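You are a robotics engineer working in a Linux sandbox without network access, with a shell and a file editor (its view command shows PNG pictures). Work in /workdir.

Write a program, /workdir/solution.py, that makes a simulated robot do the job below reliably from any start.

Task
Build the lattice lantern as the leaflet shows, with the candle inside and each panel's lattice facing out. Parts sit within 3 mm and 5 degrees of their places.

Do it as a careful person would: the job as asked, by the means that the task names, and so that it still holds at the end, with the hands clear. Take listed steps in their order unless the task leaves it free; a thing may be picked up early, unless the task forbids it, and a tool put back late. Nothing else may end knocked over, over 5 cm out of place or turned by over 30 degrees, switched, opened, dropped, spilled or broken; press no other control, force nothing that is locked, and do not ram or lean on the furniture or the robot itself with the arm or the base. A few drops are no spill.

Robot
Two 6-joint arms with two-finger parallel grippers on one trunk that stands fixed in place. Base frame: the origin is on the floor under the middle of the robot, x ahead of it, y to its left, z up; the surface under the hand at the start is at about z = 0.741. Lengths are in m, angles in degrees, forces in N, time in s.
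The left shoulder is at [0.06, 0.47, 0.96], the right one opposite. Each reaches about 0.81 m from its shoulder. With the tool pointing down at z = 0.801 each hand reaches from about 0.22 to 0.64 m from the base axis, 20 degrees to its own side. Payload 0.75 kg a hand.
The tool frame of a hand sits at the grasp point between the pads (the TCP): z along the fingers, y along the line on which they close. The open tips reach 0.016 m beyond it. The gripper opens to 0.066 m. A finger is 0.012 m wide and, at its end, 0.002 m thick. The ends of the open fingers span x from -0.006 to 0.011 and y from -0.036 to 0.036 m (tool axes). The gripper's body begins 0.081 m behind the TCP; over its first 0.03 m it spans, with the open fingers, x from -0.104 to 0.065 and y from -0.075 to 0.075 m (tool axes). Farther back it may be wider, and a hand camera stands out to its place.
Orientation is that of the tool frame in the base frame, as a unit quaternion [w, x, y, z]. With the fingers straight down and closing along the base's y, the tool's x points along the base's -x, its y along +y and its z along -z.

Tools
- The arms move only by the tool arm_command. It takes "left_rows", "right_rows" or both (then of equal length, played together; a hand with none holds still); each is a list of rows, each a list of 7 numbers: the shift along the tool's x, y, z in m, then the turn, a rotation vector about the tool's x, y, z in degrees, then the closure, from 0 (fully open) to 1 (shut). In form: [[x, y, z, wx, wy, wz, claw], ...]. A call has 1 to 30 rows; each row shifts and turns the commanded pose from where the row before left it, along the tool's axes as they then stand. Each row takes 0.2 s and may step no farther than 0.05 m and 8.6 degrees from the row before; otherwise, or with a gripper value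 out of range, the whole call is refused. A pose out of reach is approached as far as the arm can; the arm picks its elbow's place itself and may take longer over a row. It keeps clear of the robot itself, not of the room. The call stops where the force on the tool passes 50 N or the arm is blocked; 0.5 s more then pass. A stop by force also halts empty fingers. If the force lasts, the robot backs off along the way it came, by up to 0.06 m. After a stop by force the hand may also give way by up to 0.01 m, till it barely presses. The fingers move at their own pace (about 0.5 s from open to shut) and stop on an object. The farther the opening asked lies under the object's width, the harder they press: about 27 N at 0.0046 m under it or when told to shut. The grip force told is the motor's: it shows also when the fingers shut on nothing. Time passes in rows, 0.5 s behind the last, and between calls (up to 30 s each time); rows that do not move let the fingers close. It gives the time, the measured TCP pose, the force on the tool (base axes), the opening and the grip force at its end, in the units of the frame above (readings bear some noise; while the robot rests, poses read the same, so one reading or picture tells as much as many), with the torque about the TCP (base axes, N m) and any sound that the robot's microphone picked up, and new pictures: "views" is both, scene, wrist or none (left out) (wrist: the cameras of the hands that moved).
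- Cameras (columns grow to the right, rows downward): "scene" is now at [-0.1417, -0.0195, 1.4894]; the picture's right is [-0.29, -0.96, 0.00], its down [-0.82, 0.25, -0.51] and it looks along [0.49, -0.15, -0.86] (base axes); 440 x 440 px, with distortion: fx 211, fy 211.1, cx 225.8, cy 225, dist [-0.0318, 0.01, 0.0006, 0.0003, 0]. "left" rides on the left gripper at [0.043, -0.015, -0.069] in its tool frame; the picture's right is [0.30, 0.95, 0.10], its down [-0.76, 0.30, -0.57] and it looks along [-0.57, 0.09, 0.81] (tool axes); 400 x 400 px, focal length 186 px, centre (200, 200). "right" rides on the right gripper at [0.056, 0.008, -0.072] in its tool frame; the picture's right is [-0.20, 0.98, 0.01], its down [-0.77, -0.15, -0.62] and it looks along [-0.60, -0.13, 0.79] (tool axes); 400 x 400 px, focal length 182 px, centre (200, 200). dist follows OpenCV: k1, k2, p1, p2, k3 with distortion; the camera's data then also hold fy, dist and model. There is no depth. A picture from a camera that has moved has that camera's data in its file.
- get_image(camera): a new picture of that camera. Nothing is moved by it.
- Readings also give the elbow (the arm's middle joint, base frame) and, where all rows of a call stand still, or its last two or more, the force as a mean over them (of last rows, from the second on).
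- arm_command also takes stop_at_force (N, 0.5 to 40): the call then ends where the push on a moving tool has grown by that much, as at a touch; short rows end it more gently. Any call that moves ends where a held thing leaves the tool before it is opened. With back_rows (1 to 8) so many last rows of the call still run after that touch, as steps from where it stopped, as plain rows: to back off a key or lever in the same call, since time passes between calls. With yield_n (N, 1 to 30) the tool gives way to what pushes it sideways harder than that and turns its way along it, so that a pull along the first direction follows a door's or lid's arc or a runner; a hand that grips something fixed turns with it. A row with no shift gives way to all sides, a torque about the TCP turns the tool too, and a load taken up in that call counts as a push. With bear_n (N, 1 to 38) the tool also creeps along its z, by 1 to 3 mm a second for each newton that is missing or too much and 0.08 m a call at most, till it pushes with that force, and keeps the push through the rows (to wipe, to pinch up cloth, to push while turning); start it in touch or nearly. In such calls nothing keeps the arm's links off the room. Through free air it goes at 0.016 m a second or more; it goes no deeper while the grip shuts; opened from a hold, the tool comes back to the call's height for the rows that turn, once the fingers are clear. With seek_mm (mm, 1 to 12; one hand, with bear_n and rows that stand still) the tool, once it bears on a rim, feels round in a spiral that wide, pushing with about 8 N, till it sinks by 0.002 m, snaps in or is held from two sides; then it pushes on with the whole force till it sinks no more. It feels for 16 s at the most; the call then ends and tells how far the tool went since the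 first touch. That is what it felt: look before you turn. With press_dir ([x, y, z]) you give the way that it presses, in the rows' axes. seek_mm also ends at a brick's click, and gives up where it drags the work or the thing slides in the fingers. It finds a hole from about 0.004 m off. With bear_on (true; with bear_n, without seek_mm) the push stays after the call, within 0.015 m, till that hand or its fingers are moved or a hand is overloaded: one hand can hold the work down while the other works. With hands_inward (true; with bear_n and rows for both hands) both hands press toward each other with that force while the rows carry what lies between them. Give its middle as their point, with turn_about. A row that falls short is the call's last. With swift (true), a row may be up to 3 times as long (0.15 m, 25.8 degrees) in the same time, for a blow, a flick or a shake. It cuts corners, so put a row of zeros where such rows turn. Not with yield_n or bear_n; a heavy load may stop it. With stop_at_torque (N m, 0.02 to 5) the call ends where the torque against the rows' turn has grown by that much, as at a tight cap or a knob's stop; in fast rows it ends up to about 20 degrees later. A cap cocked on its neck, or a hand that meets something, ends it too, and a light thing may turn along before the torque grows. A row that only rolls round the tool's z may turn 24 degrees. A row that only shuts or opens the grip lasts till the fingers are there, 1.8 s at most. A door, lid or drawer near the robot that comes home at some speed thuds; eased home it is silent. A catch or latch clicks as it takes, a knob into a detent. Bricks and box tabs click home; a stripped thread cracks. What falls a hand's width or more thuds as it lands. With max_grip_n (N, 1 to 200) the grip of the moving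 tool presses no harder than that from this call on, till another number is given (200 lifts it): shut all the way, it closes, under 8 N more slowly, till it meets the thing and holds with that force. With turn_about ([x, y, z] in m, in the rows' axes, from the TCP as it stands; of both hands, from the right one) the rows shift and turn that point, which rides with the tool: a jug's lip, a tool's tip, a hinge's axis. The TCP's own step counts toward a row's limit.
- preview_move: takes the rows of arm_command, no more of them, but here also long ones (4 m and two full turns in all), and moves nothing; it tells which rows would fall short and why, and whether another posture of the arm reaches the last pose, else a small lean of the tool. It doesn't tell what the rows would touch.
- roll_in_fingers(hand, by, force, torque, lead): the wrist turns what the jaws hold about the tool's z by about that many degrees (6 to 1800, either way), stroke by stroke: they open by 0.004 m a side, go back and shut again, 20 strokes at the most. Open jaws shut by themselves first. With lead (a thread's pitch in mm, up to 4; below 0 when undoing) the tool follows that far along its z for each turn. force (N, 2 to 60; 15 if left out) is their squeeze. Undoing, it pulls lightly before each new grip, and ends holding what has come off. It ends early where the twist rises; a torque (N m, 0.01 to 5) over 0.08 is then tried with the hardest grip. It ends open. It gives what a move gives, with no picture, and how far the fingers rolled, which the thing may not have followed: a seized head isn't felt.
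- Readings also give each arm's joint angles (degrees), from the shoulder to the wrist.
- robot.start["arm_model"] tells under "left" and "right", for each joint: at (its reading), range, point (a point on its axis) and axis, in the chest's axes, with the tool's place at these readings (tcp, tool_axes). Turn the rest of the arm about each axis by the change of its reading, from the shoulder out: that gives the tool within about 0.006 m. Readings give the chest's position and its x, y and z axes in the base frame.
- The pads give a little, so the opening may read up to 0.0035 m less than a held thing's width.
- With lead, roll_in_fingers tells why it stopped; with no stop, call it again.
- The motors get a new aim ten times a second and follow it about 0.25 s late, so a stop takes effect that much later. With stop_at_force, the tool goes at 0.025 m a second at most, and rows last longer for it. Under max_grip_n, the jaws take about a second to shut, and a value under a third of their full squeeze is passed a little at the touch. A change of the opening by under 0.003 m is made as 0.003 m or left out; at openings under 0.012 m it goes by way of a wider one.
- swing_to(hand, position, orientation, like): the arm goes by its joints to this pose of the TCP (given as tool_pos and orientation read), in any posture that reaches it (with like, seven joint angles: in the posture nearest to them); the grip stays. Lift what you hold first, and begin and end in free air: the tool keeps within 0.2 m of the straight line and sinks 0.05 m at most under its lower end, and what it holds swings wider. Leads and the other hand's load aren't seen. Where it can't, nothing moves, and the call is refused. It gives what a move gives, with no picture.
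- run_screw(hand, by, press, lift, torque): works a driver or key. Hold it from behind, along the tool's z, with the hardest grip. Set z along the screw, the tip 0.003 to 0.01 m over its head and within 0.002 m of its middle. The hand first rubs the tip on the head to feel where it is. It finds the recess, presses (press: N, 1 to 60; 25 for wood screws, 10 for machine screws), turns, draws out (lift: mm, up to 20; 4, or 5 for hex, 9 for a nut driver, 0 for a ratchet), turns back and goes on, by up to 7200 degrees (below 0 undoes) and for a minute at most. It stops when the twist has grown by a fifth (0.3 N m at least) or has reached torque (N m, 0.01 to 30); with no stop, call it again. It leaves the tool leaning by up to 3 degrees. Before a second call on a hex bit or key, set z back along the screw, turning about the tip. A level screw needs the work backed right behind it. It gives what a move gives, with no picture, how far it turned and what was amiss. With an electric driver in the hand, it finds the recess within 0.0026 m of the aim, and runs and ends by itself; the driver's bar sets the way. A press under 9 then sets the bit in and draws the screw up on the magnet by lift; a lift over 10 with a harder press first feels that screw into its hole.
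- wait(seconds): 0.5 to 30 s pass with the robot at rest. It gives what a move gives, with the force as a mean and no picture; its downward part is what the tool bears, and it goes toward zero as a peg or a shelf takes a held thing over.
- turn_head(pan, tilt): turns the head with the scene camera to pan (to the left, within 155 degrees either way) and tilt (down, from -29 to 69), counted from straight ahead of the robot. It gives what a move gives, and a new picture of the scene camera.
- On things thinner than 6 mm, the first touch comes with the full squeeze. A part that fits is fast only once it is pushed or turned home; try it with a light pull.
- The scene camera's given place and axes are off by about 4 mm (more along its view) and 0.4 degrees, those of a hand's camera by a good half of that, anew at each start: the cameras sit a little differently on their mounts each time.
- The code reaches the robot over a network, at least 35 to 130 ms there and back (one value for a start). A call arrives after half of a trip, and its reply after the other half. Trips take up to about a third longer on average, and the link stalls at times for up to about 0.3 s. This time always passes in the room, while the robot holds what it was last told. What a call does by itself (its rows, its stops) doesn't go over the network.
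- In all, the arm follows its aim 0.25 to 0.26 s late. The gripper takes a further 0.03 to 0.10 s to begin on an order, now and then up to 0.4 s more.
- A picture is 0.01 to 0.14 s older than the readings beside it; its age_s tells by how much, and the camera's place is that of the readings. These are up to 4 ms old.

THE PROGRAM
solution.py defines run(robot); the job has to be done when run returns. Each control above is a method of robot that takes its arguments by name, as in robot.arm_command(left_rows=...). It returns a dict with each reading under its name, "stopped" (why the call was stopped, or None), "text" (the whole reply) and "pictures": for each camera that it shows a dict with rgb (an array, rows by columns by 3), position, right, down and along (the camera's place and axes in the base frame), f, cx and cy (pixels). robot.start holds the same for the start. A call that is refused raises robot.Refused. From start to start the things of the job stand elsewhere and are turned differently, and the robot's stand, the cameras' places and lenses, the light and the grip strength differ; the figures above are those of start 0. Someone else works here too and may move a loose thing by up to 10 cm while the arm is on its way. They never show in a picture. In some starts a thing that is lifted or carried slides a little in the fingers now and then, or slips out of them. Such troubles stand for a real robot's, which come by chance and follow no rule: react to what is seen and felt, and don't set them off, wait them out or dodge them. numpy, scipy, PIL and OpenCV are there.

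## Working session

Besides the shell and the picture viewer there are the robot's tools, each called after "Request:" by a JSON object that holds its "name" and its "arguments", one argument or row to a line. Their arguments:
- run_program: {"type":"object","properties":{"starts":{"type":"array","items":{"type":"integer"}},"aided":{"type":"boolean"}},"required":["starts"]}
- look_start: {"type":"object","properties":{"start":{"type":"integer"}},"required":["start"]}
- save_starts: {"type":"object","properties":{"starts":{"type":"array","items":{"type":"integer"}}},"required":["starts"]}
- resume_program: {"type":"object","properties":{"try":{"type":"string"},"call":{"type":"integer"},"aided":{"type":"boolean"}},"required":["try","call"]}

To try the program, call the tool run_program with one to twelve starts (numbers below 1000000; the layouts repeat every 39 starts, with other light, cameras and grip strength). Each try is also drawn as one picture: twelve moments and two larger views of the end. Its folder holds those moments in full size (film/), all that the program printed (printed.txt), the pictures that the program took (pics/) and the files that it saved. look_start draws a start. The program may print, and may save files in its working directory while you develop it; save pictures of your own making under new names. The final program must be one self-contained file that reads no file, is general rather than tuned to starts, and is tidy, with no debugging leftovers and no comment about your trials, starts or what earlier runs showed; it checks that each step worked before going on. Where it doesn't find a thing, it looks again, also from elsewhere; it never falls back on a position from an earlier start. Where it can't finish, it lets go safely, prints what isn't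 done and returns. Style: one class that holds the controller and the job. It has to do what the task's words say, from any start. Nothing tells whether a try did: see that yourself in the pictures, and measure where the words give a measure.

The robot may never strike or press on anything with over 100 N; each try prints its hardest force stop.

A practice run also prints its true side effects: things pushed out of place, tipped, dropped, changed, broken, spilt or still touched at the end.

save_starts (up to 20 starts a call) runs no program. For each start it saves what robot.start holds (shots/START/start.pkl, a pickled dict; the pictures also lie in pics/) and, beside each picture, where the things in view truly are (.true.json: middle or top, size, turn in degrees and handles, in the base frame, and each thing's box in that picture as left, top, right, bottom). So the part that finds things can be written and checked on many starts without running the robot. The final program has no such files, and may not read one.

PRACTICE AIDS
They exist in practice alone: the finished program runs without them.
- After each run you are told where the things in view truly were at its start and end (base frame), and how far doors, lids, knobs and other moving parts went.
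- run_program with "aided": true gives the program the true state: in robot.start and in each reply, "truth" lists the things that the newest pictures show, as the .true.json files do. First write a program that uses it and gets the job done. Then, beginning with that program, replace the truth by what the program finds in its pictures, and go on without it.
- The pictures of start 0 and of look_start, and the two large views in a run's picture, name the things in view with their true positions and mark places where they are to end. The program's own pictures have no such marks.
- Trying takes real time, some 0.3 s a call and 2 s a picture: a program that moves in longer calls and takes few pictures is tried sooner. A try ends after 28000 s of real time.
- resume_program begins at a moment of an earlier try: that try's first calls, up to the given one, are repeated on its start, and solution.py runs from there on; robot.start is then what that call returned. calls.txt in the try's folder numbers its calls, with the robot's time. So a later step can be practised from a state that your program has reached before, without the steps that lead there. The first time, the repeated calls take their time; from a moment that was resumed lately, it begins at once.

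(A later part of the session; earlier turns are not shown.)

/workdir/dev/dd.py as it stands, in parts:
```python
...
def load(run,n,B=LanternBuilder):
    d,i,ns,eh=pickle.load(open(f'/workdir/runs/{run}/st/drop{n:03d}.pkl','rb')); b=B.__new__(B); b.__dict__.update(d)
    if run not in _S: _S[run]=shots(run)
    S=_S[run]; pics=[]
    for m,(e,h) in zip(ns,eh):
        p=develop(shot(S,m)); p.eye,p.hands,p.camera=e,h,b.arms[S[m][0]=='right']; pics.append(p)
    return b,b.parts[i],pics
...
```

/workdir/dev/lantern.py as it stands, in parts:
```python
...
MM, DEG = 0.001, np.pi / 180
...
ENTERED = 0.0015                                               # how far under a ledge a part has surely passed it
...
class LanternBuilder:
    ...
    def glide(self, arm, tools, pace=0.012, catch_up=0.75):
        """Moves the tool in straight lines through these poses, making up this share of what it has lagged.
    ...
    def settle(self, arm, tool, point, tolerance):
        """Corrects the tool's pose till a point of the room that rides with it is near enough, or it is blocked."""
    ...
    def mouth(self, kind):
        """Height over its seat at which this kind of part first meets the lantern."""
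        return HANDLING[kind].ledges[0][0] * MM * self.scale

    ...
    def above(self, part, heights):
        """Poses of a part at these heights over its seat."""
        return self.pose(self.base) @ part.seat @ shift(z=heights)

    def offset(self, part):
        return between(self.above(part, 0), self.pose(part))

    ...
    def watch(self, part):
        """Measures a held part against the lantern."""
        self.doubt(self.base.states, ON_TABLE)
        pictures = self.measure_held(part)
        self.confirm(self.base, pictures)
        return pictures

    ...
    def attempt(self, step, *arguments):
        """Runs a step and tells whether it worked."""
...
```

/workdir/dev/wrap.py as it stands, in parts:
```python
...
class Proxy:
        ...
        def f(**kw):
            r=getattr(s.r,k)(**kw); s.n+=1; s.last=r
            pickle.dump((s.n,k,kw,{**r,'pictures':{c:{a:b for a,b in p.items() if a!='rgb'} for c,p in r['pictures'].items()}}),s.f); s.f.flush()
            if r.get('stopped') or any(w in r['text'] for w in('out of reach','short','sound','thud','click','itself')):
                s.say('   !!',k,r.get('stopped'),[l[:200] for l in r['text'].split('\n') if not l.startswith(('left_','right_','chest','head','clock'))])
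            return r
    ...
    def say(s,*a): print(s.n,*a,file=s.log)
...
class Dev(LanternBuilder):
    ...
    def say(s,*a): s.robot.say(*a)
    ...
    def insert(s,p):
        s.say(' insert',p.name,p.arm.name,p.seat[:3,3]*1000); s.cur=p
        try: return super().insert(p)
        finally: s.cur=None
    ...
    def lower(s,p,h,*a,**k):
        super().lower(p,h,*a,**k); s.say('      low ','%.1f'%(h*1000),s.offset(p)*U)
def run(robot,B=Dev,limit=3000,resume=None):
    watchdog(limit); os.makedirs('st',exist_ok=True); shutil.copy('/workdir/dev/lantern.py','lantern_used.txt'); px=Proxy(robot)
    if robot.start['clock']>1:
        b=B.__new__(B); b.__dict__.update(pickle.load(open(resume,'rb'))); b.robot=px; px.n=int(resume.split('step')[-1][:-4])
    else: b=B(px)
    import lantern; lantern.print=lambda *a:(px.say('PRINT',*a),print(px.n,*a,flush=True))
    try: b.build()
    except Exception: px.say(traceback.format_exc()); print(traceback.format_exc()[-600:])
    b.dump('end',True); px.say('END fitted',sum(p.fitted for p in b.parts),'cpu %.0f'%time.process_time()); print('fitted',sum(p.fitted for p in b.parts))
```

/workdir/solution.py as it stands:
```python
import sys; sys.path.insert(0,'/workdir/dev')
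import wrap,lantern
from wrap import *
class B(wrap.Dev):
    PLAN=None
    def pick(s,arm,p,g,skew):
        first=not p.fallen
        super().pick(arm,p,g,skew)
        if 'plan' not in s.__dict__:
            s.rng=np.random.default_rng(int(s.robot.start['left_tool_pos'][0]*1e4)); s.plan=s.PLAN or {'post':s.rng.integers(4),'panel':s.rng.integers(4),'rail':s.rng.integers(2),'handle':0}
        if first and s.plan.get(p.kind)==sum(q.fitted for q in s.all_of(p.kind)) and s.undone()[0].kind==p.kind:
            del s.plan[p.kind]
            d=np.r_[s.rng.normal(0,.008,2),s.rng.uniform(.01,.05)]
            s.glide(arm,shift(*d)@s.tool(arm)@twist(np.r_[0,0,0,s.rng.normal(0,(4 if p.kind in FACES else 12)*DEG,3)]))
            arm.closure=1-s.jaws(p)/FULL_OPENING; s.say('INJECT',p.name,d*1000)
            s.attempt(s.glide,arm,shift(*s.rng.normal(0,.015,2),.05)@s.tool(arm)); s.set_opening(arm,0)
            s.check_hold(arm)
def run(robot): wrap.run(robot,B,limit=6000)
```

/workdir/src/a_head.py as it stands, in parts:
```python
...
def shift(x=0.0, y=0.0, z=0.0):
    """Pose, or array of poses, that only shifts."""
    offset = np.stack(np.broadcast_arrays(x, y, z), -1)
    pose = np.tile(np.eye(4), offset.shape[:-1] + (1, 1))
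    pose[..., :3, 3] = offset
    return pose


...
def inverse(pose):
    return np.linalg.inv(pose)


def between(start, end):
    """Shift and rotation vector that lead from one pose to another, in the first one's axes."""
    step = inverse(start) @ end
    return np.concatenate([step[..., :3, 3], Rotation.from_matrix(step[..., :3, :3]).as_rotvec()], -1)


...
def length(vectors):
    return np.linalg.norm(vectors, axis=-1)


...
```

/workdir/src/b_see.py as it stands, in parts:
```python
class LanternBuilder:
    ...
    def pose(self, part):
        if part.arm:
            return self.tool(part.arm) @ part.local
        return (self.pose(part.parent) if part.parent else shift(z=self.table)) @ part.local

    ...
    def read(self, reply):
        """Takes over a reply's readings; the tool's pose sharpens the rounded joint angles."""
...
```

View /workdir/v/a.png

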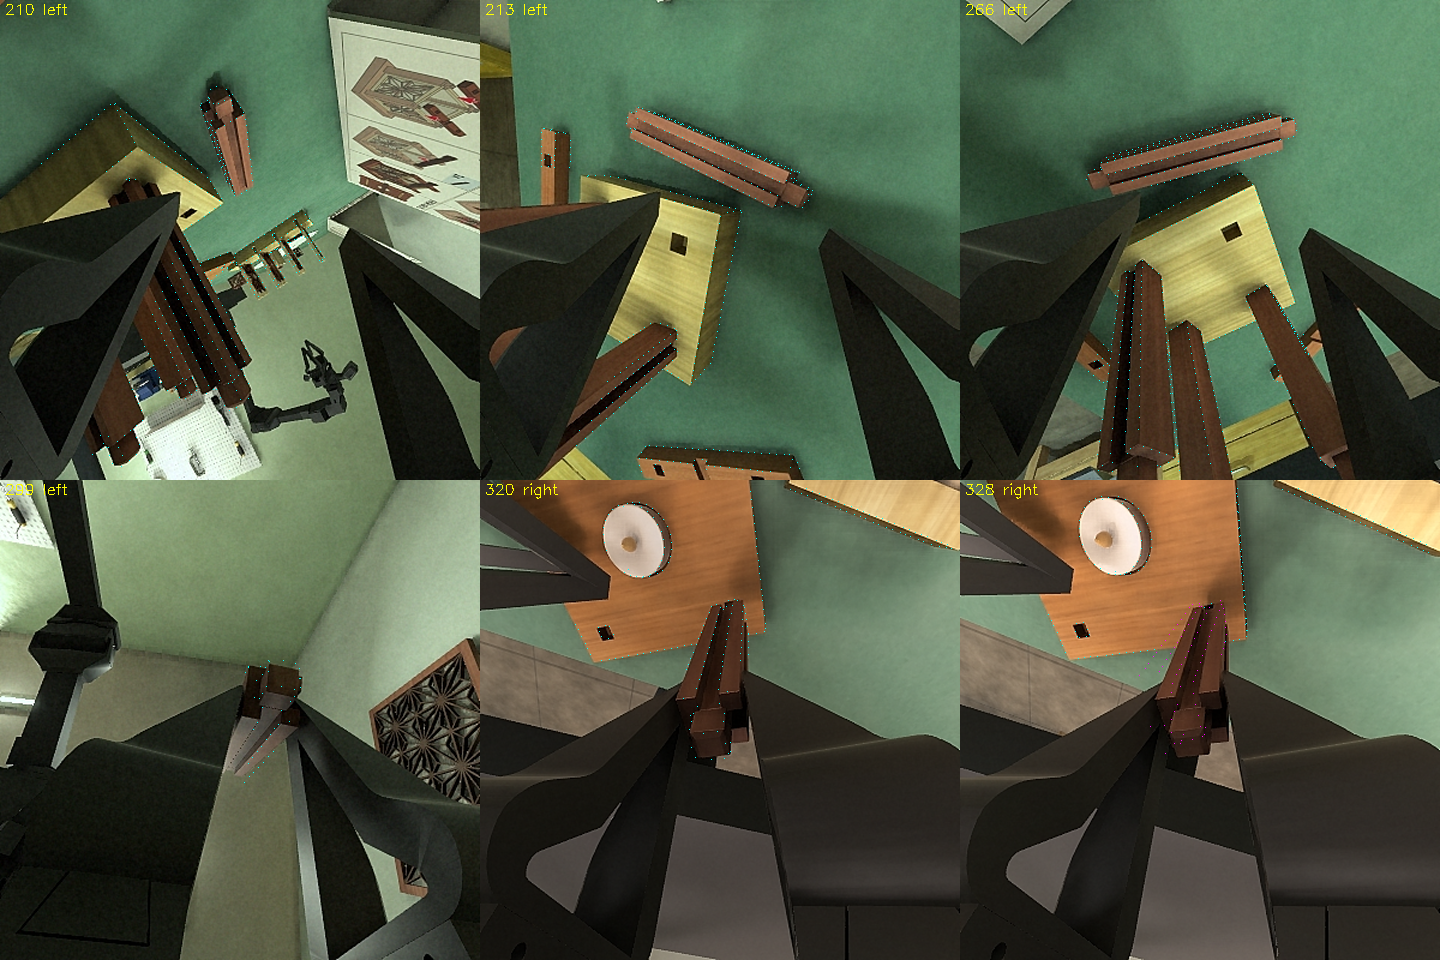

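```bash
cd /workdir/dev; awk '$1>=1055' ../runs/022_start22/log.txt | grep -v "missed\|  low \|refit handle" | cut -c1-150 | head -110
```

```text
1057   closed w=10.6 [-0.6 -0.3  1.2  0.1  0.2 -0.2]
1059 INJECT handle 1 [ 3.4  5.5 41.6]
1061 PRINT Trouble: handle 1 has slipped out of the fingers
1061 === step handle cpu=178 s=0.9676 z=0.7471
1082  pick handle 1 right tilt 90 [-29.   -4.4  10.6] skew 0
1085    confirm handle 1 0.58 [ 525.3 -217.9] -30.7
1092   closed w=20.3 [ 0.2 -0.1  0.5  0.1  0.   0. ]
1093    !! arm_command stopped in row 9 (right hand): the held thing left the tool; the commanded pose is now the measured one ["right joints allow a 
1093 PRINT Trouble: the right arm was stopped: stopped in row 9 (right hand): the held thing left the tool; the commanded pose is now the measured one
1093 PRINT Trouble: handle 1 has slipped out of the fingers
1093 === step handle cpu=204 s=0.9677 z=0.7471
1113  pick handle 1 right tilt 90 [29.  -3.5 10.6] skew 0
1116    confirm handle 1 0.59 [ 525.1 -181.7] 169.4
1122   closed w=20.3 [-0.2  2.5 -0.1 -0.2 -0.   0.4]
1129  pass handle 1 left tilt 24 [-14.5   0.   13.7] skew 0
1138   closed w=10.6 [-0.1 -0.8 -0.2 -0.  -0.  -0. ]
1140  insert handle 1 left [  0.    0.  131.6]
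1147    confirm base 1 0.49 [358.6  31.5] 117.3 now [ 0.5  1.6 32.1  2.   0.1  0.6]
1150    confirm base 1 0.49 [358.6  31.6] 117.3 now [-0.   0.7 17.9  0.4  0.2  0. ]
1155    confirm base 1 0.49 [358.6  31.5] 117.2 now [-0.2  0.3 16.3  0.2 -0.9 -0.4]
1155       peck 10 drift [-0. -0.] [1.7 0.9]
1161    confirm base 1 0.48 [358.6  31.5] 117.2 now [ 0.3 -1.6 16.8 -0.6  0.9 -0.1]
1161       peck 10 drift [0.7 0.2] [ 1.5 -1.2]
1167    confirm base 1 0.49 [358.7  31.5] 117.3 now [-0.1 -0.9 16.  -0.2  0.9 -0.5]
1167       peck 10 drift [ 0.4 -0.4] [2.5 0.4]
1173    confirm base 1 0.48 [358.7  31.7] 117.2 now [-1.1  0.6 15.9  0.3  1.2 -0. ]
1173       peck 10 drift [0.6 0.3] [1.9 0.2]
1179    confirm base 1 0.48 [358.7  31.6] 117.2 now [-0.5  0.4 15.   0.6  1.2  0.1]
1179       peck 10 drift [0.6 0.4] [ 2.1 -0.4]
1185    confirm base 1 0.49 [358.9  31.7] 117.2 now [-0.9  1.  16.7 -0.1 -0.1  0.3]
1185       peck 10 drift [ 0.7 -1. ] [0.1 1.3]
1191    confirm base 1 0.50 [358.9  31.8] 117.2 now [-1.8 -0.6 15.5 -0.3  1.   0.3]
1191       peck 10 drift [-0.3  1.2] [ 1.8 -1.4]
1201    confirm base 1 0.50 [358.7  31.6] 117.2 now [-1.3  1.1 17.3  0.5  0.9  0.2]
1201       peck 10 drift [ 0.  -1.1] [1.2 1.1]
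1206    confirm base 1 0.49 [358.5  31.6] 117.3 now [ 0.5  0.1 18.   0.1 -1.3 -0.2]
1206       peck 10 drift [-1.8  0.9] [ 4.6 -0.1]
1214    confirm base 1 0.49 [358.7  31.4] 117.3 now [-0.5  1.  17.2  0.2 -0.1  0.2]
1214       peck 10 drift [0.4 0. ] [2.6 0.2]
1222    confirm base 1 0.49 [358.7  31.6] 117.2 now [-0.6  0.5 16.9 -0.3 -1.1 -0.1]
1222       peck 10 drift [ 0.2 -0.2] [1.6 0.7]
1228    confirm base 1 0.50 [358.6  31.6] 117.3 now [-0.1  0.4 17.  -0.4  1.6  0.4]
1228       peck 10 drift [-0.7  0.1] [ 4.9 -0.5]
1228   PECKS handle 12
1229 PRINT Trouble: handle 1 does not go into its seat
1234   refit base 1 0.49 [-0.1  0.   0.   0.   0.   0. ]
1234 === step handle cpu=227 s=0.9677 z=0.7470
1234  insert handle 1 left [  0.    0.  131.6]
1240    confirm base 1 0.52 [358.6  31.5] 117.3 now [ 1.2 -0.2 23.2  0.3  0.6  0.1]
1243    confirm base 1 0.52 [358.6  31.6] 117.3 now [-0.1 -0.9 15.6  0.4  0.3 -0.1]
1248    confirm base 1 0.51 [358.8  31.6] 117.2 now [-0.6  0.6 16.3 -1.4 -0.7 -0.1]
1248       peck 10 drift [-0. -0.] [1.5 0.6]
1255    confirm base 1 0.50 [358.8  31.5] 117.2 now [-0.7 -0.9 16.4  0.4  1.3 -0.2]
1255       peck 10 drift [0.6 0.1] [ 1.7 -0.8]
1261    confirm base 1 0.50 [358.6  31.5] 117.4 now [ 0.8  0.3 17.1  0.  -0.9 -0.6]
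1261       peck 10 drift [ 0.6 -0. ] [1.4 0.6]
1267    confirm base 1 0.51 [358.7  31.3] 117.4 now [-0.4 -0.5 16.8  0.1  1.2 -0.1]
1267       peck 10 drift [ 0.3 -0.2] [ 2.2 -0.4]
1273    confirm base 1 0.50 [358.7  31.4] 117.4 now [ 0.3  0.5 16.1  0.6 -1.3  0.2]
1273       peck 10 drift [ 0.3 -0.2] [0.8 0.9]
1279    confirm base 1 0.51 [358.7  31.5] 117.3 now [-0.2  0.2 16.  -0.2  1.2 -0.1]
1279       peck 10 drift [0.4 0.6] [1.1 0.3]
1284    confirm base 1 0.51 [358.8  31.4] 117.3 now [-0.4 -1.2 16.4  0.5  1.  -0.1]
1284       peck 10 drift [0.3 0.2] [ 2.3 -0.7]
1289    confirm base 1 0.52 [358.8  31.4] 117.3 now [-0.3  1.4 16.   0.6  1.8  0.3]
1289       peck 10 drift [ 0.6 -0.5] [2.  1.1]
1295    confirm base 1 0.52 [358.9  31.5] 117.3 now [-1.8 -0.5 16.   0.7  1.1 -0.7]
1295       peck 10 drift [0.1 1.3] [ 2.  -2.1]
1300    confirm base 1 0.51 [358.9  31.4] 117.2 now [ 0.2  1.7 17.1  0.9  0.6  0.2]
1300       peck 10 drift [ 0.4 -0.9] [2.5 2. ]
1305    confirm base 1 0.52 [358.9  31.4] 117.3 now [ 0.4 -0.5 16.2 -0.6 -1.2 -0. ]
1305       peck 10 drift [0.9 0.2] [ 2.2 -0.5]
1311    confirm base 1 0.50 [359.   31.3] 117.3 now [-0.9  1.  15.8 -0.6  1.6  0.2]
1311       peck 10 drift [ 1.  -1.9] [2.  1.2]
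1311   PECKS handle 12
1312 PRINT Trouble: handle 1 does not go into its seat
1318   refit base 1 0.47 [ 0.1 -0.   0.   0.   0.   0.1]
1318 === step handle cpu=235 s=0.9677 z=0.7469
1318  insert handle 1 left [  0.    0.  131.6]
1323    confirm base 1 0.49 [359.   31.3] 117.3 now [-0.1 -2.2 21.9 -2.3  0.7  0.3]
1326    confirm base 1 0.50 [359.   31.2] 117.3 now [ 0.6 -0.9 15.9 -0.6 -0.1  0.4]
1332    confirm base 1 0.49 [358.7  31.3] 117.3 now [ 0.5  0.3 18.1  0.7 -0.3 -0.1]
1332       peck 10 drift [-0. -0.] [1.9 0.1]
1337    confirm base 1 0.50 [358.8  31.5] 117.3 now [-1.2 -0.3 16.4 -0.1  1.1  0.4]
1337       peck 10 drift [0.7 0. ] [1.2 0.1]
1343    confirm base 1 0.48 [359.   31.1] 117.3 now [-0.5  0.7 16.8 -0.6 -0.   0.4]
1343       peck 10 drift [0.  0.3] [1.7 0.6]
1350    confirm base 1 0.49 [358.9  31.4] 117.2 now [-1.  -0.8 16.6 -0.4  1.2 -0.1]
1350       peck 10 drift [0.3 0. ] [ 1.5 -0.3]
1357    confirm base 1 0.50 [359.1  31.2] 117.2 now [ 0.2  0.4 14.9  1.   2.9 -0.3]
1357       peck 10 drift [0.9 0. ] [1.5 0.6]
1364    confirm base 1 0.47 [359.3  31.1] 117.3 now [-0.4 -1.4 17.7  0.8  1.3  0.3]
1364       peck 10 drift [ 0.4 -0.2] [ 2.5 -0.8]
1374    confirm base 1 0.47 [359.   31.3] 117.2 now [-1.2  2.2 15.4  0.3  1.3 -0.2]
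1374       peck 10 drift [-0.1 -0.8] [2.6 1.4]
1381    confirm base 1 0.48 [359.   31.4] 117.2 now [-1.6  0.1 17.4 -0.   1.2  0.4]
1381       peck 10 drift [0.3 0.2] [1.8 0. ]
1387    confirm base 1 0.48 [359.   31.3] 117.2 now [-0.7 -0.3 16.2 -0.2  1.4 -0.1]
1387       peck 10 drift [ 0.1 -0.4] [1.9 1.1]
1393    confirm base 1 0.47 [359.2  31.4] 117.2 now [-0.6  0.6 15.   0.2  0.1  0.2]
1393       peck 10 drift [ 1.6 -0.7] [1.1 1.7]
1400    confirm base 1 0.47 [359.4  31.4] 117.2 now [-2.6  0.  14.9 -0.3  0.8 -0.5]
1400       peck 10 drift [-0.4  0.3] [1.2 0.3]
1407    confirm base 1 0.47 [359.1  31.4] 117.2 now [-0.7 -0.5 17.5  0.2  1.1  0.3]
1407       peck 10 drift [0.4 0.6] [ 1.6 -2. ]
1407   PECKS handle 12
1408 PRINT Trouble: handle 1 does not go into its seat
1413   refit base 1 0.46 [0.  0.1 0.  0.  0.  0.1]
1413 === step handle cpu=242 s=0.9677 z=0.7469
1418  pass handle 1 right tilt 24 [29.   0.  13.7] skew 0
```

```bash
cd /workdir/dev; cat y9.py; cat y7.py; python y7.py 022_start22 1150 1180 1150 handle | cut -c1-200; awk '$1>=1413' ../runs/022_start22/log.txt | grep -v "missed\|  low \|refit handle" | cut -c1-150 | head -50
```

```text
from rl import *
import sys
run,kind=sys.argv[1:3]; C=calls(run); S=shots(run); cur=None
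for l in open(f'/workdir/runs/{run}/log.txt'):
    w=l.split()
    if ' insert ' in l: cur=w[2]+' '+w[3]; kind in cur and print(l.strip()); last=None
    if cur and kind in cur and ' now [' in l: prev,last=last,int(w[0])
    if cur and kind in cur and ' peck ' in l:
        n=int(w[0]); b=st(run,n-1); p=[q for q in b.parts if q.name==cur][0]; m=n-2 if 'IN' in l else n-3
        b.read(C[m-2][3]); o0=b.offset(p)*U; b.read(C[m-1][3]); print(n,'from',o0[:3],'to',b.offset(p)*U,'F',np.array(C[m-1][3][p.arm.name+'_force'])-C[m-2][3][p.arm.name+'_force'],'IN' if 'IN' in l else '')
from rl import *
import sys
run,a,c,ref=sys.argv[1],*map(int,sys.argv[2:5]); b=st(run,ref); C=calls(run)
for n,k,kw,r in C[a-1:c]:
    if k!='arm_command': print(n,k,kw); continue
    h=list(kw)[0][:-5]; arm=b.arms[h=='right']; b.read([x for x in C[:n-1] if x[1]!='get_image'][-1][3]); T=b.tool(arm); P=[]
    for row in kw[h+'_rows']: T=T@twist(np.r_[row[:3],np.array(row[3:6])*DEG]); P.append((T@PINCH)[:3,3]*1000)
    b.read(r); print(n,h,len(P),'w %.1f'%(r[h+'_width']*1000),'F',np.array(r[h+'_force']),'end',(b.tool(arm)@PINCH)[:3,3]*1000,arm.joints/DEG)
    if 'v' in sys.argv: print('      ',' '.join('%.0f,%.0f,%.0f'%tuple(p) for p in P))
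print(*[(p.name,b.middle(p)*1000) for p in b.located() if p.kind==sys.argv[5]])
1150 get_image {'camera': 'left'}
1151 left 4 w 10.6 F [ 0.6 -1.3  2.8] end [351.4  43.5 905.4] [-54.4  19.7  94.4  -7.   40.6  12.6]
1152 left 13 w 10.6 F [ 0.7 -0.2  5.5] end [353.   42.9 895.6] [-54.3  20.5  95.5  -7.4  38.2  13. ]
1153 left 7 w 10.6 F [ 0.2 -0.3 -5.9] end [351.7  44.2 908.3] [-54.3  19.5  94.1  -6.9  41.2  12.7]
1154 get_image {'camera': 'right'}
1155 get_image {'camera': 'left'}
1156 left 6 w 10.6 F [-4.1  6.7 -0.6] end [351.9  44.6 905.9] [-54.4  20.   93.5  -6.3  42.1  11.4]
1157 left 5 w 10.6 F [-3.4  4.4  1. ] end [351.4  44.2 905.9] [-54.4  20.1  93.5  -6.6  42.1  11.7]
1158 left 13 w 10.6 F [ 1.8 -2.   8.5] end [351.2  41.9 897.2] [-54.4  20.8  94.3  -7.4  40.1  12.6]
1159 left 7 w 10.6 F [ 0.4 -1.  -6. ] end [350.5  42.8 909.2] [-54.5  20.   92.9  -6.9  43.   12.1]
1160 get_image {'camera': 'right'}
1161 get_image {'camera': 'left'}
1162 left 5 w 10.6 F [ 6.9 -7.  -1.2] end [352.5  44.8 906.7] [-54.5  19.6  94.2  -6.1  41.   12. ]
1163 left 6 w 10.6 F [-1.1  1.9  1.7] end [351.2  44.5 904.8] [-54.5  19.7  94.5  -6.5  40.6  12.1]
1164 left 12 w 10.6 F [ 0.4 -0.9  9.9] end [352.9  42.  897.3] [-54.4  20.4  95.2  -7.4  38.5  12.9]
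1165 left 7 w 10.6 F [ 0.4  1.  -5.7] end [351.2  43.2 908.2] [-54.4  19.5  94.3  -7.2  40.8  12.9]
1166 get_image {'camera': 'right'}
1167 get_image {'camera': 'left'}
1168 left 5 w 10.6 F [ 6.9 -7.9 -1.3] end [351.3  43.6 907. ] [-54.5  19.1  95.3  -6.8  39.2  11.9]
1169 left 5 w 10.6 F [ 3.6 -6.4 -1.9] end [350.8  44.5 905.7] [-54.4  18.9  96.   -7.3  38.5  12.9]
1170 left 19 w 10.6 F [ 1.2 -0.7 11. ] end [352.6  42.2 897.2] [-54.4  19.7  96.9  -7.9  35.9  13.2]
1171 left 7 w 10.6 F [ 0.2 -1.  -5.9] end [351.9  45.  908.4] [-54.4  18.8  95.6  -6.8  39.1  12.5]
1172 get_image {'camera': 'right'}
1173 get_image {'camera': 'left'}
1174 left 5 w 10.6 F [ 5.1 -9.7 -1.3] end [351.1  43.4 906.3] [-54.2  18.7  96.6  -8.5  37.4  13.9]
1175 left 5 w 10.6 F [ 6.5 -7.1 -0.1] end [351.4  44.3 905.9] [-54.2  18.4  97.2  -8.3  36.6  13.9]
1176 left 19 w 10.6 F [0.9 0.7 9.3] end [352.3  42.2 897.2] [-54.4  19.2  98.2  -8.5  34.   13.8]
1177 left 7 w 10.6 F [ 0.7 -0.3 -5. ] end [351.9  44.4 907.2] [-54.4  18.4  96.8  -7.2  37.1  12.8]
1178 get_image {'camera': 'right'}
1179 get_image {'camera': 'left'}
1180 left 5 w 10.6 F [ 5.7 -9.6 -1. ] end [351.8  44.1 906. ] [-54.1  18.2  97.8  -8.8  35.5  14.3]
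('handle 1', array([359.1,  31.4, 904.1]))
1413   refit base 1 0.46 [0.  0.1 0.  0.  0.  0.1]
1413 === step handle cpu=242 s=0.9677 z=0.7469
1418  pass handle 1 right tilt 24 [29.   0.  13.7] skew 0
1428   closed w=10.7 [-0.4  0.  -0.   0.1 -0.1 -0.2]
1430  insert handle 1 right [  0.    0.  131.6]
1437    confirm base 1 0.47 [359.2  31.6] 117.3 now [-1.4  0.4 26.  -2.2  0.3 -0.8]
1440    confirm base 1 0.46 [359.1  31.6] 117.3 now [ 0.5 -0.3 13.1 -0.4 -0.1 -0.1]
1445    confirm base 1 0.47 [358.9  31.5] 117.3 now [ 0.1  0.6 16.2  0.2 -0.1  0.1]
1445       peck 10 drift [-0. -0.] [-0.1  0.7]
1453    confirm base 1 0.46 [359.1  31.9] 117.3 now [-0.2 -0.2 15.3 -0.1 -0.9  0.2]
1453       peck 10 drift [0.  0.2] [-1.4  0.4]
1460    confirm base 1 0.46 [358.5  32.9] 117.1 now [-0.7 -0.3  4.1 -0.1  2.2  0.2]
1463    confirm base 1 0.47 [358.7  31.8] 117.3 now [-0.2 -0.2 14.5 -0.2  0.4 -0. ]
1463       peck 10 drift [-0.3  0.1] [-0.9 -0.5]
1468    confirm base 1 0.46 [358.9  31.9] 117.4 now [-0.3 -0.5 14.3 -0.1 -0.5 -0.1]
1468       peck 10 drift [-0.8  0.2] [-1.1 -0.3]
1476    confirm base 1 0.47 [359.2  31.5] 117.5 now [ 0.2  0.3  1.5  0.2  0.3 -0.2]
1476       peck 10 drift [-1.1 -0.1] IN
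1477   PECKS handle 5
1481  check handle 1
1481  placed handle 1
1486   refit base 1 0.45 [-0.3  0.3  0.   0.   0.  -0. ]
1487 END fitted 12 cpu 249
```

```bash
cd /workdir/runs; for r in 016 018 021 022; do echo == $r; for k in candle post panel rail handle; do echo -n "$k: "; cat ${r}_*/log.txt | grep "PECKS $k" | awk '{printf "%s ",$4}'; echo; done; done; cd ../dev; grep -n "def pass_ledge" -A22 ../src_v2/d_job.py | head -70; grep -n "def sink" -A30 ../runs/018_start5/lantern_used.txt
```

```text
== 016
candle: 1 1 1 1 1 1 1 2 1 
post: 1 4 2 1 3 6 3 3 2 4 1 2 2 1 1 1 2 12 5 1 3 2 2 1 12 6 1 7 1 6 3 1 2 1 
panel: 2 2 2 2 2 2 2 2 2 3 2 11 2 3 2 2 3 2 2 2 2 3 2 3 3 2 2 2 2 2 2 2 
rail: 1 1 1 1 2 1 1 2 1 1 1 1 12 1 2 1 
handle: 8 1 12 4 2 1 3 11 
== 018
candle: 1 1 1 1 1 5 3 1 
post: 3 1 1 1 2 1 1 1 1 3 1 1 1 2 1 1 2 3 1 1 1 1 2 8 1 0 3 2 1 2 
panel: 2 2 3 2 2 2 2 2 2 2 2 2 2 2 2 2 2 3 4 2 2 2 2 2 2 2 4 2 
rail: 1 12 11 1 1 1 1 1 1 1 1 1 1 1 1 
handle: 12 4 9 2 3 10 5 12 12 1 
== 021
candle: 
post: 
panel: 
rail: 
handle: 
== 022
candle: 1 1 1 1 
post: 1 2 3 1 3 2 8 6 1 1 2 1 1 1 1 2 
panel: 2 2 2 2 4 2 2 2 2 2 6 2 
rail: 1 1 1 1 3 1 
handle: 1 12 12 12 5 8 
275:    def pass_ledge(self, part, ledge):
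276-        """Lowers a part past a height at which it can catch; where it lands on the rim, it is raised and aimed anew."""
277-        for _ in range(14):
278-            self.settle(part.arm, self.above(part, ledge + 4 * MM) @ inverse(part.local),
279-                        self.above(part, ledge)[:3, 3], 0.8 * MM)
280-            self.lower(part, ledge + np.array([1, -4.5]) * MM, 2 * MM)
281-            if self.height(part) < ledge - 1.5 * MM:
282-                self.watch(part)
283-                if self.height(part) < ledge - 1.5 * MM:
284-                    return
285-            self.lower(part, ledge + 7 * MM, catch_up=0)
286-            self.watch(part)
287-        raise RuntimeError(f"{part.name} does not find its way in")
288-
289-    def sink(self, part):
290-        """Lowers a part that has entered its seat, stage by stage, as far as the fingers have room."""
291-        arm, depths = part.arm, np.linspace(0, 1.5 * SLIDE * (part.kind == "panel"), 7)
292-        room = self.clearance(arm, self.solve(arm, self.above(part, depths) @ inverse(part.local)),
293-                              hand_balls(self.jaws(part.kind), FINE), self.obstacles(arm))
294-        depth, snags = depths[room.clip(None, 5 * MM).argmax()], 0
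295-        while snags < 3:
296-            aim = max(self.height(part) - 0.02, depth - MM)
297-            self.lower(part, aim, 4 * MM)
1590:    def sink(self, part):
1591-        """Lowers a part into its seat, ledge by ledge and stage by stage, as far as the fingers have room."""
1592-        arm, depths = part.arm, np.linspace(0, 1.5 * SLIDE * (part.kind == "panel"), 7)
1593-        room = self.clearance(arm, self.solve(arm, self.above(part, depths) @ inverse(part.local)),
1594-                              hand_balls(self.jaws(part.kind), FINE), self.obstacles(arm))
1595-        depth, drift, misses, snags = depths[room.clip(None, 5 * MM).argmax()], np.zeros(2), 0, 0
1596-        ledges = np.array(HANDLING[part.kind].ledges) * MM * self.scale
1597-        while (height := self.offset(part)[Z]) > depth + (1.5 + 0.5 * snags) * MM:
1598-            if misses >= 12 or snags >= 4:
1599-                raise RuntimeError(f"{part.name} does not go into its seat")
1600-            if height > ledges[-1] - ENTERED:
1601-                landing = self.pass_ledge(part, ledges[height > ledges - ENTERED][0], drift)
1602-                if landing is not None:
1603-                    misses += 1
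1604-                    drift = drift + landing.clip(-2 * MM, 2 * MM) / (misses + 2)
1605-                continue
1606-            aim = max(height - 0.02, depth - 1.5 * MM)
1607-            self.lower(part, aim, 4 * MM, catch_up=0.75 * (height < ledges[-1] - 0.015))
1608-            stuck = self.offset(part)[Z] > aim + 6 * MM
1609-            snags += stuck or aim < depth
1610-            if stuck:
1611-                self.lower(part, self.offset(part)[Z] + 3 * MM, catch_up=0)
1612-                self.watch(part)
1613-
1614-    def insert(self, part):
1615-        """Brings a held part over its seat, lowers it in under the other hand's camera and lets it go."""
1616-        arm, helper, mouth = part.arm, self.other(part.arm), self.mouth(part.kind)
1617-        self.park(helper)
1618-        self.travel(arm, self.solve(arm, self.above(part, mouth + HOVER) @ inverse(part.local)))
1619-        swept = self.solve(arm, self.above(part, np.linspace(0, mouth, 3)) @ inverse(part.local))
1620-        rim = box_points(self.hulls(part)[0] * [1, 1, 0], 0.02)
```

```bash
cd /workdir/dev; grep -h "=== step handle\|=== step rail\| insert handle" ../runs/022_start{7,12}/log.txt ../runs/018_*/log.txt | cut -c1-50 | head -0; for d in ../runs/018_* ../runs/022_start{7,12}; do echo $d $(grep "=== step handle" $d/log.txt | awk '{print $1}' | tr '\n' ' ') pecks $(grep "PECKS handle" $d/log.txt | awk '{print $4}' | tr '\n' ' ') rail $(grep "=== step rail" $d/log.txt | awk '{print $1}' | tr '\n' ' ') $(grep "PECKS rail" $d/log.txt | awk '{print $4}' | tr '\n' ' '); done; cat fake.py | head -40; cat guard.py
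```

```text
../runs/018_start18 744 863 pecks 12 4 rail 519 556 655 1 12 11
../runs/018_start19 pecks rail
../runs/018_start25 600 pecks 9 rail 525 559 1 1
../runs/018_start26 620 pecks 2 rail 541 585 1 1
../runs/018_start28 652 pecks 3 rail 579 611 1 1
../runs/018_start30 726 pecks 10 rail 649 689 1 1
../runs/018_start36 694 pecks 5 rail 619 656 1 1
../runs/018_start5 664 767 855 pecks 12 12 1 rail 595 629 1 1
../runs/022_start7 769 796 pecks 8 rail 623 676 695 3 1
../runs/022_start12 800 818 pecks 1 rail 661 678 752 1 1
# kinematic stand-in, only to catch coding errors
from u9 import *
import wrap
class Fake:
    Refused=ValueError
    def __init__(s,st,b): s.start=st; s.b=b; s.q={a.name:b.parked(a) for a in b.arms}; s.c={h:q+SAG for h,q in s.q.items()}; s.w={h:.066 for h in SIDE}; s.kind='post'; s.n=0
    def reply(s):
        r={'stopped':None,'text':'','pictures':{},'clock':0}; s.n+=1
        for h,q in s.q.items():
            T=shift(.06,.47*SIDE[h],.96)@links(q)[-1]; m=-SIDE[h]
            r.update({h+'_tool_pos':T[:3,3],h+'_orientation':np.roll(Rotation.from_matrix(T[:3,:3]).as_quat(),1),h+'_width':s.w[h],h+'_joint angles':np.insert(q*[m,1,1,m,1,m]/DEG,2,0)})
        return r
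    def arm_command(s,**k):
        (h,rows),=k.items(); h=h[:-5]
        for r in np.array(rows):
            assert length(r[:3])<.05 and length(r[3:6])<8.6,r
            s.c[h]=solve_links(links(s.c[h])[-1]@twist(np.r_[r[:3],r[3:6]*DEG])); s.q[h]=s.q[h].clip(s.c[h]-SAG-FRICTION,s.c[h]-SAG+FRICTION)
        s.w[h]=.066*(1-r[6]) or HANDLING[s.kind].widths[0]*MM*s.b.scale-MM
        return s.reply()
class Blind(wrap.Dev):
    def dump(s,*a): pass
    def look(s,arm,leave=()): return Record(eye=s.eye(arm),camera=arm)
    def track(s,*a): return True
    def refit(s,*a): return 1
    def read_faces(s,*a): pass
    def confirm(s,*a): pass
    def agreement(s,*a): return 1
    def grip(s,arm,p,*g): s.robot.r.kind=p.kind; return super().grip(arm,p,*g)
if __name__=='__main__':
    os.makedirs('/tmp/f',exist_ok=True); os.chdir('/tmp/f'); b=world(int(sys.argv[1]),Blind); b.robot=wrap.Proxy(Fake(b.robot.start,b)); b.build(); print(b.robot.n,time.process_time())
import threading, os
def watchdog(sec,fn=None):
    def die():
        try:
            print('WATCHDOG',flush=True)
            if fn: fn()
        finally: os._exit(1)
    t=threading.Timer(sec,die); t.daemon=True; t.start(); return t
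```

```bash
cd /workdir/dev; python - <<'E'
s=open('wrap.py').read()
s=s.replace("""        b=B.__new__(B); b.__dict__.update(pickle.load(open(resume,'rb'))); b.robot=px; px.n=int(resume.split('step')[-1][:-4])
""","""        def load(f):
            b=B.__new__(B); b.__dict__.update(pickle.load(open(f,'rb'))); b.robot=px; b.__dict__.setdefault('reviewed',True); b.f=f
            for p in b.parts: p.__dict__.setdefault('fumbles',[])
            q=np.array([a.joints for a in b.arms]); b.read(robot.start); return abs(q-[a.joints for a in b.arms]).sum(),b
        e,b=min(map(load,[resume] if isinstance(resume,str) else [f'/workdir/runs/{r}/st/step{n:03d}.pkl' for r,n in resume]),key=lambda x:x[0]); px.n=int(b.f.split('step')[-1][:-4]); print(b.f,'%.4f'%e)
""")
open('wrap.py','w').write(s)
E
cat > sol_rub.py <<'E'
import sys; sys.path.insert(0,'/workdir/dev')
import wrap,lantern
from wrap import *
class B(wrap.Dev):
    def pass_ledge(self, part, ledge, aside):
        aims = self.above(part, ledge[[0, 0, -1]] + np.array([4, 1, -5.5]) * MM) @ shift(*aside)
        self.settle(part.arm, aims[0] @ inverse(part.local), aims[0, :3, 3], 0.8 * MM)
        self.glide(part.arm, aims[1:] @ inverse(part.local), 2 * MM)
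        landing = self.offset(part); self.pecks+=1; F=lambda:np.array(self.robot.last[part.arm.name+'_force'])
        self.say('      land',aside*1000,landing*U,F())
        if self.R and landing[Z] > ledge[-1] - ENTERED:
            t=np.linspace(0,np.pi,25); r=self.R*MM*np.sin(t)
            self.glide(part.arm, aims[-1] @ shift(r*np.cos(4*t),r*np.sin(4*t)) @ inverse(part.local), 2 * MM, catch_up=0)
            self.say('      rubbed',self.offset(part)*U,F())
        if self.offset(part)[Z] < ledge[-1] - ENTERED:
            self.watch(part)
            if self.offset(part)[Z] < ledge[-1] - ENTERED:
                return None
        self.lower(part, ledge[0] + 7 * MM, catch_up=0)
        self.watch(part)
        return landing[:2]
    def sink(s,p):
        res={}
        for R in [0,3,5.5]*5:
            s.R=R; P=s.pose(s.base); s.say('TRY',R); ok=s.attempt(super().sink,p); d=between(P,s.pose(s.base))*U
            res.setdefault(R,[]).append('%d%s(%.1f)'%(s.pecks,''if ok else'!',length(d[:2])))
            s.lower(p,s.mouth(p.kind)+.012,catch_up=0); s.watch(p); s.lower(p,s.mouth(p.kind)+.007); s.watch(p)
        for R in res: print(R,*res[R])
        raise SystemError
def run(robot): wrap.run(robot,B,limit=6000,resume=[('022_start22',1234),('018_start5',767),('018_start18',655),('018_start18',744),('018_start30',726)])
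E
cp sol_rub.py ../solution.py; cd ..; python -c "import solution"
```

```text
(no output)
```

Request:
{"name": "resume_program", "arguments": {
  "try": "022_start22",
  "call": 1234
}}

```text
start 22: the program ran to its end; ended at 3993 s after 585 calls; force stops 0; side effects: lantern handle is still touched; picture: runs/023_start22/film.png
truly, at the start (base frame, m): lantern base middle [0.561, 0.171, 0.759], turned -110.0 degrees; grooved post middle [0.517, 0.413, 0.829], turned 96.0 degrees; grooved post middle [0.584, 0.404, 0.829], turned 6.0 degrees; grooved post middle [0.508, 0.346, 0.829], turned -179.0 degrees; grooved post middle [0.575, 0.337, 0.829], turned 164.0 degrees; lattice panel middle [0.432, -0.101, 0.811], turned 87.0 degrees; lattice panel middle [0.486, -0.104, 0.811], turned 87.0 degrees; lattice panel middle [0.54, -0.107, 0.811], turned 87.0 degrees; lattice panel middle [0.594, -0.109, 0.811], turned 87.0 degrees; battery candle middle [0.304, 0.113, 0.767], turned -156.0 degrees; top rail middle [0.571, 0.496, 0.755], turned -10.0 degrees; top rail middle [0.412, 0.131, 0.755], turned -88.0 degrees; dark handle bar middle [0.503, -0.245, 0.759], turned 136.0 degrees; post holder middle [0.546, 0.375, 0.762], turned -98.0 degrees; panel holder middle [0.513, -0.105, 0.762], turned -93.0 degrees; candleholder middle [0.272, -0.4, 0.77], turned -89.0 degrees
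truly, at the end (base frame, m): lantern base middle [0.362, 0.024, 0.759], turned -64.0 degrees; grooved post middle [0.295, 0.047, 0.823], turned -64.0 degrees; grooved post middle [0.385, 0.092, 0.823], turned -154.0 degrees; grooved post middle [0.339, -0.043, 0.823], turned 26.0 degrees; lattice panel middle [0.34, 0.069, 0.822], turned -154.0 degrees; lattice panel middle [0.317, 0.002, 0.822], turned -64.0 degrees; lattice panel middle [0.384, -0.021, 0.822], turned -154.0 degrees; lattice panel middle [0.408, 0.047, 0.822], turned 116.0 degrees; top rail middle [0.385, -0.021, 0.883], turned 26.0 degrees; top rail middle [0.34, 0.069, 0.883], turned -154.0 degrees; dark handle bar middle [0.362, 0.024, 0.905], turned -64.0 degrees; panel holder middle [0.504, -0.098, 0.762], turned -89.0 degrees; candleholder middle [0.429, -0.368, 0.777], turned -79.0 degrees; post holder middle [0.545, 0.377, 0.762], turned -97.0 degrees; candleholder middle [0.272, -0.4, 0.77], turned -89.0 degrees
truly, parts that move: display tray left wall turns from 90 (shut) to 0 (open) degrees: -0 at the start, -0 to -0 on the way, -0 at the end; display tray left ear turns from 90 (shut) to 0 (open) degrees: -0 at the start, -0 to -0 on the way, -0 at the end; display tray inner wall turns from 90 (shut) to 0 (open) degrees: -0 at the start, -0 to -0 on the way, -0 at the end
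/workdir/runs/022_start22/st/step1234.pkl 0.0037
1320 Trouble: handle 1 does not go into its seat
1507 Trouble: handle 1 does not go into its seat
1711 Trouble: handle 1 does not go into its seat
0 12!(0.3) 1(0.8) 12!(0.5) 13!(0.7) 5(0.4)
3 3(1.6) 1(0.8) 8(2.3) 2(0.6) 1(1.5)
5.5 1(1.1) 1(2.2) 2(1.3) 1(0.3) 1(0.9)
s.scale,s.table)); return super().fit_next()
                                                                                                                                                     ~~~~~~~~~~~~~~~~^^
  File "/workdir/dev/lantern.py", line 1844, in fit_next
    self.insert(part)
    ~~~~~~~~~~~^^^^^^
  File "/workdir/dev/wrap.py", line 55, in insert
    try: return super().insert(p)
                ~~~~~~~~~~~~~~^^^
  File "/workdir/dev/lantern.py", line 1780, in insert
    self.sink(part)
    ~~~~~~~~~^^^^^^
  File "solution.py", line 29, in sink
    raise SystemError
SystemError

fitted 11
```

```bash
cd /workdir; sed -i 's/raise SystemError/os._exit(0) if sys.stdout.flush() else s.all_done()/' solution.py; sed -i 's/^def run(robot)/    def all_done(s):\n        lantern.PATIENCE=0; raise RuntimeError("end")\ndef run(robot)/; s/os._exit(0) if sys.stdout.flush() else //' solution.py; cp solution.py dev/sol_rub.py; grep -A14 "TRY 5.5" runs/023_start22/log.txt | grep "land\|rubbed\|TRY\|low" | cut -c1-120 | head -40
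```

```text
1360 TRY 5.5
1365       land [0. 0.] [ 2.   0.3  5.4  0.  -0.7  0. ] [0.8 0.5 6.8]
1368       rubbed [ 1.   0.8  1.8  0.2 -0.1 -0.1] [ 4.5 -6.9 -1.9]
1371       low  -1.5 [ 0.3  1.3  0.5  0.3 -0.4  0.1]
1372       low  21.7 [ 0.4  0.5 23.3  0.2 -0.1  0. ]
1375       low  16.7 [ 0.2  0.8 16.7  0.2  0.2 -0.1]
1377 TRY 0
1386       land [0. 0.] [ 0.8  1.3  1.3  0.1 -0.3  0.3] [ 0.3 -1.5  4.6]
1410 TRY 5.5
1417       land [0. 0.] [ 3.2  1.2  5.9  0.1 -0.7  0.2] [ 1.  -1.7  8.2]
1420       rubbed [ 2.4  1.3  2.   0.3 -0.3  0. ] [ 3.1 -6.1 -3.3]
1423       low  21.7 [ 0.8  2.  24.   0.2 -0.4  0.2]
1426       low  16.7 [ 1.  -0.2 16.9  0.1 -0.  -0.2]
1428 TRY 0
1430       land [0. 0.] [ 1.8  0.4  4.6  0.1 -0.6  0.1] [-0.8 -1.1  5.6]
1431       low  16.7 [-1.2  0.5 16.3 -0.  -0.   0.1]
1595 TRY 5.5
1598       land [0. 0.] [ 1.6 -3.4  6.  -0.4 -0.4 -0.2] [2.1 0.7 7. ]
1601       rubbed [ 0.8 -3.4  6.2 -0.3 -0.4 -0.5] [ 5.3 -6.   0.4]
1602       low  16.7 [-1.1  0.1 15.4  0.2  0.1  0.1]
1608       land [-0.5  0.6] [ 2.6  1.   6.4 -0.2 -1.   0.2] [-0.1  0.7  6.8]
1611       rubbed [-0.2  0.5  1.8 -0.2 -0.3 -0. ] [ 4.7 -5.9 -2.1]
1614       low  21.7 [-0.7  1.7 22.2 -0.2  0.1  0.3]
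1617       low  16.7 [-0.5 -1.6 14.   0.2  0.5 -0.3]
1739 TRY 5.5
1744       land [0. 0.] [ 0.1  0.6  0.8 -0.1 -0.3  0.1] [-0.8 -0.4  4.7]
1747       low  21.7 [-0.9 -0.6 22.8  0.4 -0.2 -0.1]
1750       low  16.7 [-0.3 -0.4 14.4 -0.1  0.2 -0.5]
1752 TRY 0
1754       land [0. 0.] [ 1.9  0.7  4.2  0.1 -0.8  0.1] [ 0.8 -1.7  5.9]
1755       low  16.7 [-0.3  1.2 18.2  0.3 -0.2  0. ]
1806 TRY 5.5
1808       land [0. 0.] [ 2.1  0.1  5.9 -0.  -1.  -0. ] [0.2 0.  8.2]
1811       rubbed [ 1.3  0.7  2.  -0.1 -0.3  0.2] [ 5.  -5.6 -6.1]
1814       low  21.7 [ 0.2 -0.  22.9 -0.1 -0.4 -0.1]
1817       low  16.7 [-0.5 -0.1 15.1 -0.4  0.2 -0.1]
```

Request:
{"name": "resume_program", "arguments": {
  "try": "018_start5",
  "call": 767
}}

```text
start 5: the program ran to its end; ended at 2435 s after 383 calls; force stops 0; side effects: none; picture: runs/024_start5/film.png
truly, at the start (base frame, m): lantern base middle [0.553, 0.119, 0.757], turned 7.0 degrees; grooved post middle [0.436, 0.361, 0.829], turned -19.0 degrees; grooved post middle [0.497, 0.325, 0.829], turned -32.0 degrees; grooved post middle [0.4, 0.301, 0.829], turned -44.0 degrees; grooved post middle [0.461, 0.265, 0.829], turned 162.0 degrees; lattice panel middle [0.482, -0.064, 0.811], turned 97.0 degrees; lattice panel middle [0.538, -0.058, 0.811], turned 97.0 degrees; lattice panel middle [0.594, -0.051, 0.811], turned 97.0 degrees; lattice panel middle [0.65, -0.045, 0.811], turned 97.0 degrees; battery candle middle [0.409, 0.011, 0.765], turned -5.0 degrees; top rail middle [0.591, 0.353, 0.753], turned -77.0 degrees; top rail middle [0.317, -0.206, 0.753], turned 107.0 degrees; dark handle bar middle [0.382, 0.087, 0.757], turned -20.0 degrees; post holder middle [0.448, 0.313, 0.76],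 turned -121.0 degrees; panel holder middle [0.566, -0.055, 0.76], turned -83.0 degrees
truly, at the end (base frame, m): lantern base middle [0.334, 0.062, 0.757], turned 7.0 degrees; grooved post middle [0.288, 0.003, 0.823], turned 7.0 degrees; grooved post middle [0.275, 0.107, 0.823], turned -84.0 degrees; grooved post middle [0.392, 0.016, 0.823], turned 97.0 degrees; grooved post middle [0.379, 0.12, 0.823], turned -173.0 degrees; lattice panel middle [0.327, 0.113, 0.823], turned -173.0 degrees; lattice panel middle [0.385, 0.068, 0.823], turned 97.0 degrees; lattice panel middle [0.281, 0.055, 0.823], turned -83.0 degrees; lattice panel middle [0.339, 0.009, 0.823], turned 7.0 degrees; top rail middle [0.385, 0.068, 0.886], turned -83.0 degrees; top rail middle [0.282, 0.056, 0.886], turned -83.0 degrees; dark handle bar middle [0.539, 0.226, 0.757], turned 59.0 degrees; candleholder middle [0.432, -0.533, 0.772], turned -15.0 degrees; post holder middle [0.443, 0.313, 0.76], turned -119.0 degrees; candleholder middle [0.558, -0.535, 0.769], turned -142.0 degrees; display tray left wall middle [0.456, -0.625, 0.747], turned to -0.0 degrees (shut 90.0, open 0.0)
truly, parts that move: display tray left wall turns from 90 (shut) to 0 (open) degrees: -0 at the start, -0 to -0 on the way, -0 at the end
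/workdir/runs/018_start5/st/step767.pkl 0.0032
0 6(0.3) 2(0.3) 5(0.8) 1(0.3) 3(0.5)
3 2(0.3) 1(0.8) 1(0.6) 5(0.3) 1(0.2)
5.5 3(0.5) 3(0.5) 1(0.6) 1(0.6) 2(1.0)
1141 Trouble: end
1150 Not fitted: handle 1
fitted 11
```

Request:
{"name": "resume_program", "arguments": {
  "try": "018_start18",
  "call": 655
}}

```text
start 18: the program ran to its end; ended at 1778 s after 223 calls; force stops 0; side effects: none; picture: runs/025_start18/film.png
truly, at the start (base frame, m): lantern base middle [0.541, -0.042, 0.745], turned -90.0 degrees; grooved post middle [0.337, 0.255, 0.817], turned 11.0 degrees; grooved post middle [0.401, 0.284, 0.817], turned -143.0 degrees; grooved post middle [0.365, 0.191, 0.817], turned -149.0 degrees; grooved post middle [0.429, 0.22, 0.817], turned 105.0 degrees; lattice panel middle [0.409, -0.231, 0.798], turned 67.0 degrees; lattice panel middle [0.461, -0.253, 0.798], turned 67.0 degrees; lattice panel middle [0.512, -0.274, 0.798], turned 67.0 degrees; lattice panel middle [0.563, -0.296, 0.798], turned 67.0 degrees; battery candle middle [0.577, 0.17, 0.753], turned -59.0 degrees; top rail middle [0.27, -0.124, 0.741], turned -88.0 degrees; top rail middle [0.374, -0.012, 0.741], turned -82.0 degrees; dark handle bar middle [0.298, 0.109, 0.745], turned -94.0 degrees; post holder middle [0.383, 0.238, 0.748], turned -66.0 degrees; panel holder middle [0.486, -0.264, 0.748], turned -113.0 degrees; leaflet middle [0.774, -0.007, 0.865], turned -81.0 degrees
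truly, at the end (base frame, m): lantern base middle [0.344, -0.063, 0.745], turned -91.0 degrees; grooved post middle [0.291, -0.114, 0.811], turned -1.0 degrees; grooved post middle [0.397, -0.012, 0.811], turned 179.0 degrees; grooved post middle [0.395, -0.116, 0.811], turned 89.0 degrees; grooved post middle [0.293, -0.01, 0.811], turned -91.0 degrees; lattice panel middle [0.346, -0.01, 0.81], turned 179.0 degrees; lattice panel middle [0.396, -0.064, 0.81], turned 89.0 degrees; lattice panel middle [0.344, -0.114, 0.81], turned -1.0 degrees; lattice panel middle [0.292, -0.062, 0.81], turned -91.0 degrees; top rail middle [0.302, -0.265, 0.741], turned -60.0 degrees; top rail middle [0.343, -0.114, 0.873], turned -1.0 degrees; dark handle bar middle [0.298, 0.109, 0.745], turned -94.0 degrees; candleholder middle [0.344, -0.538, 0.758], turned -69.0 degrees; post holder middle [0.386, 0.237, 0.748], turned -65.0 degrees; panel holder middle [0.486, -0.263, 0.748], turned -113.0 degrees; candleholder middle [0.54, -0.617, 0.763], turned -38.0 degrees
/workdir/runs/018_start18/st/step655.pkl 0.0020
0 1(0.5) 1(0.0) 2(0.2) 1(0.3) 1(0.0)
3 1(0.3) 1(0.2) 2(0.8) 1(0.1) 1(0.4)
5.5 1(0.1) 1(0.2) 1(0.1) 1(0.1) 1(0.1)
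870 Trouble: end
878 Not fitted: rail 2, handle 1
fitted 10
```

```bash
cd /workdir/runs; for d in 018_* 022_start{2,7,12}; do echo $d $(grep "=== step post\|PECKS post" $d/log.txt | awk '{print ($2=="===")? "@"$1 : $4}' | tr '\n' ' '); done
```

```text
018_start18 @153 3 @212 1 @247 1 @282 1
018_start19 @103 2 @149 @167 @184 @200 @217 @235 @251 @269 @288 @305 @323 @339
018_start25 @155 1 @204 1 @239 1 @273 1
018_start26 @127 3 @187 1 @230 1 @273 1
018_start28 @155 @188 @189 @189 @189 @189 @189 2 @214 1 @254 1 @296 2
018_start30 @165 3 @245 1 @268 1 @332 1 @374 1
018_start36 @184 2 @245 8 @338 1 @378 0
018_start5 @143 3 @206 2 @248 1 @284 2
022_start2 @100 3 @169 2 @219 @240 @417 @541 @667 @993 @1116 @1306 @1617
022_start7 @103 1 @153 @173 1 @238 1 @278 2
022_start12 @145 1 @195 2 @250 3 @310 @330 1
```

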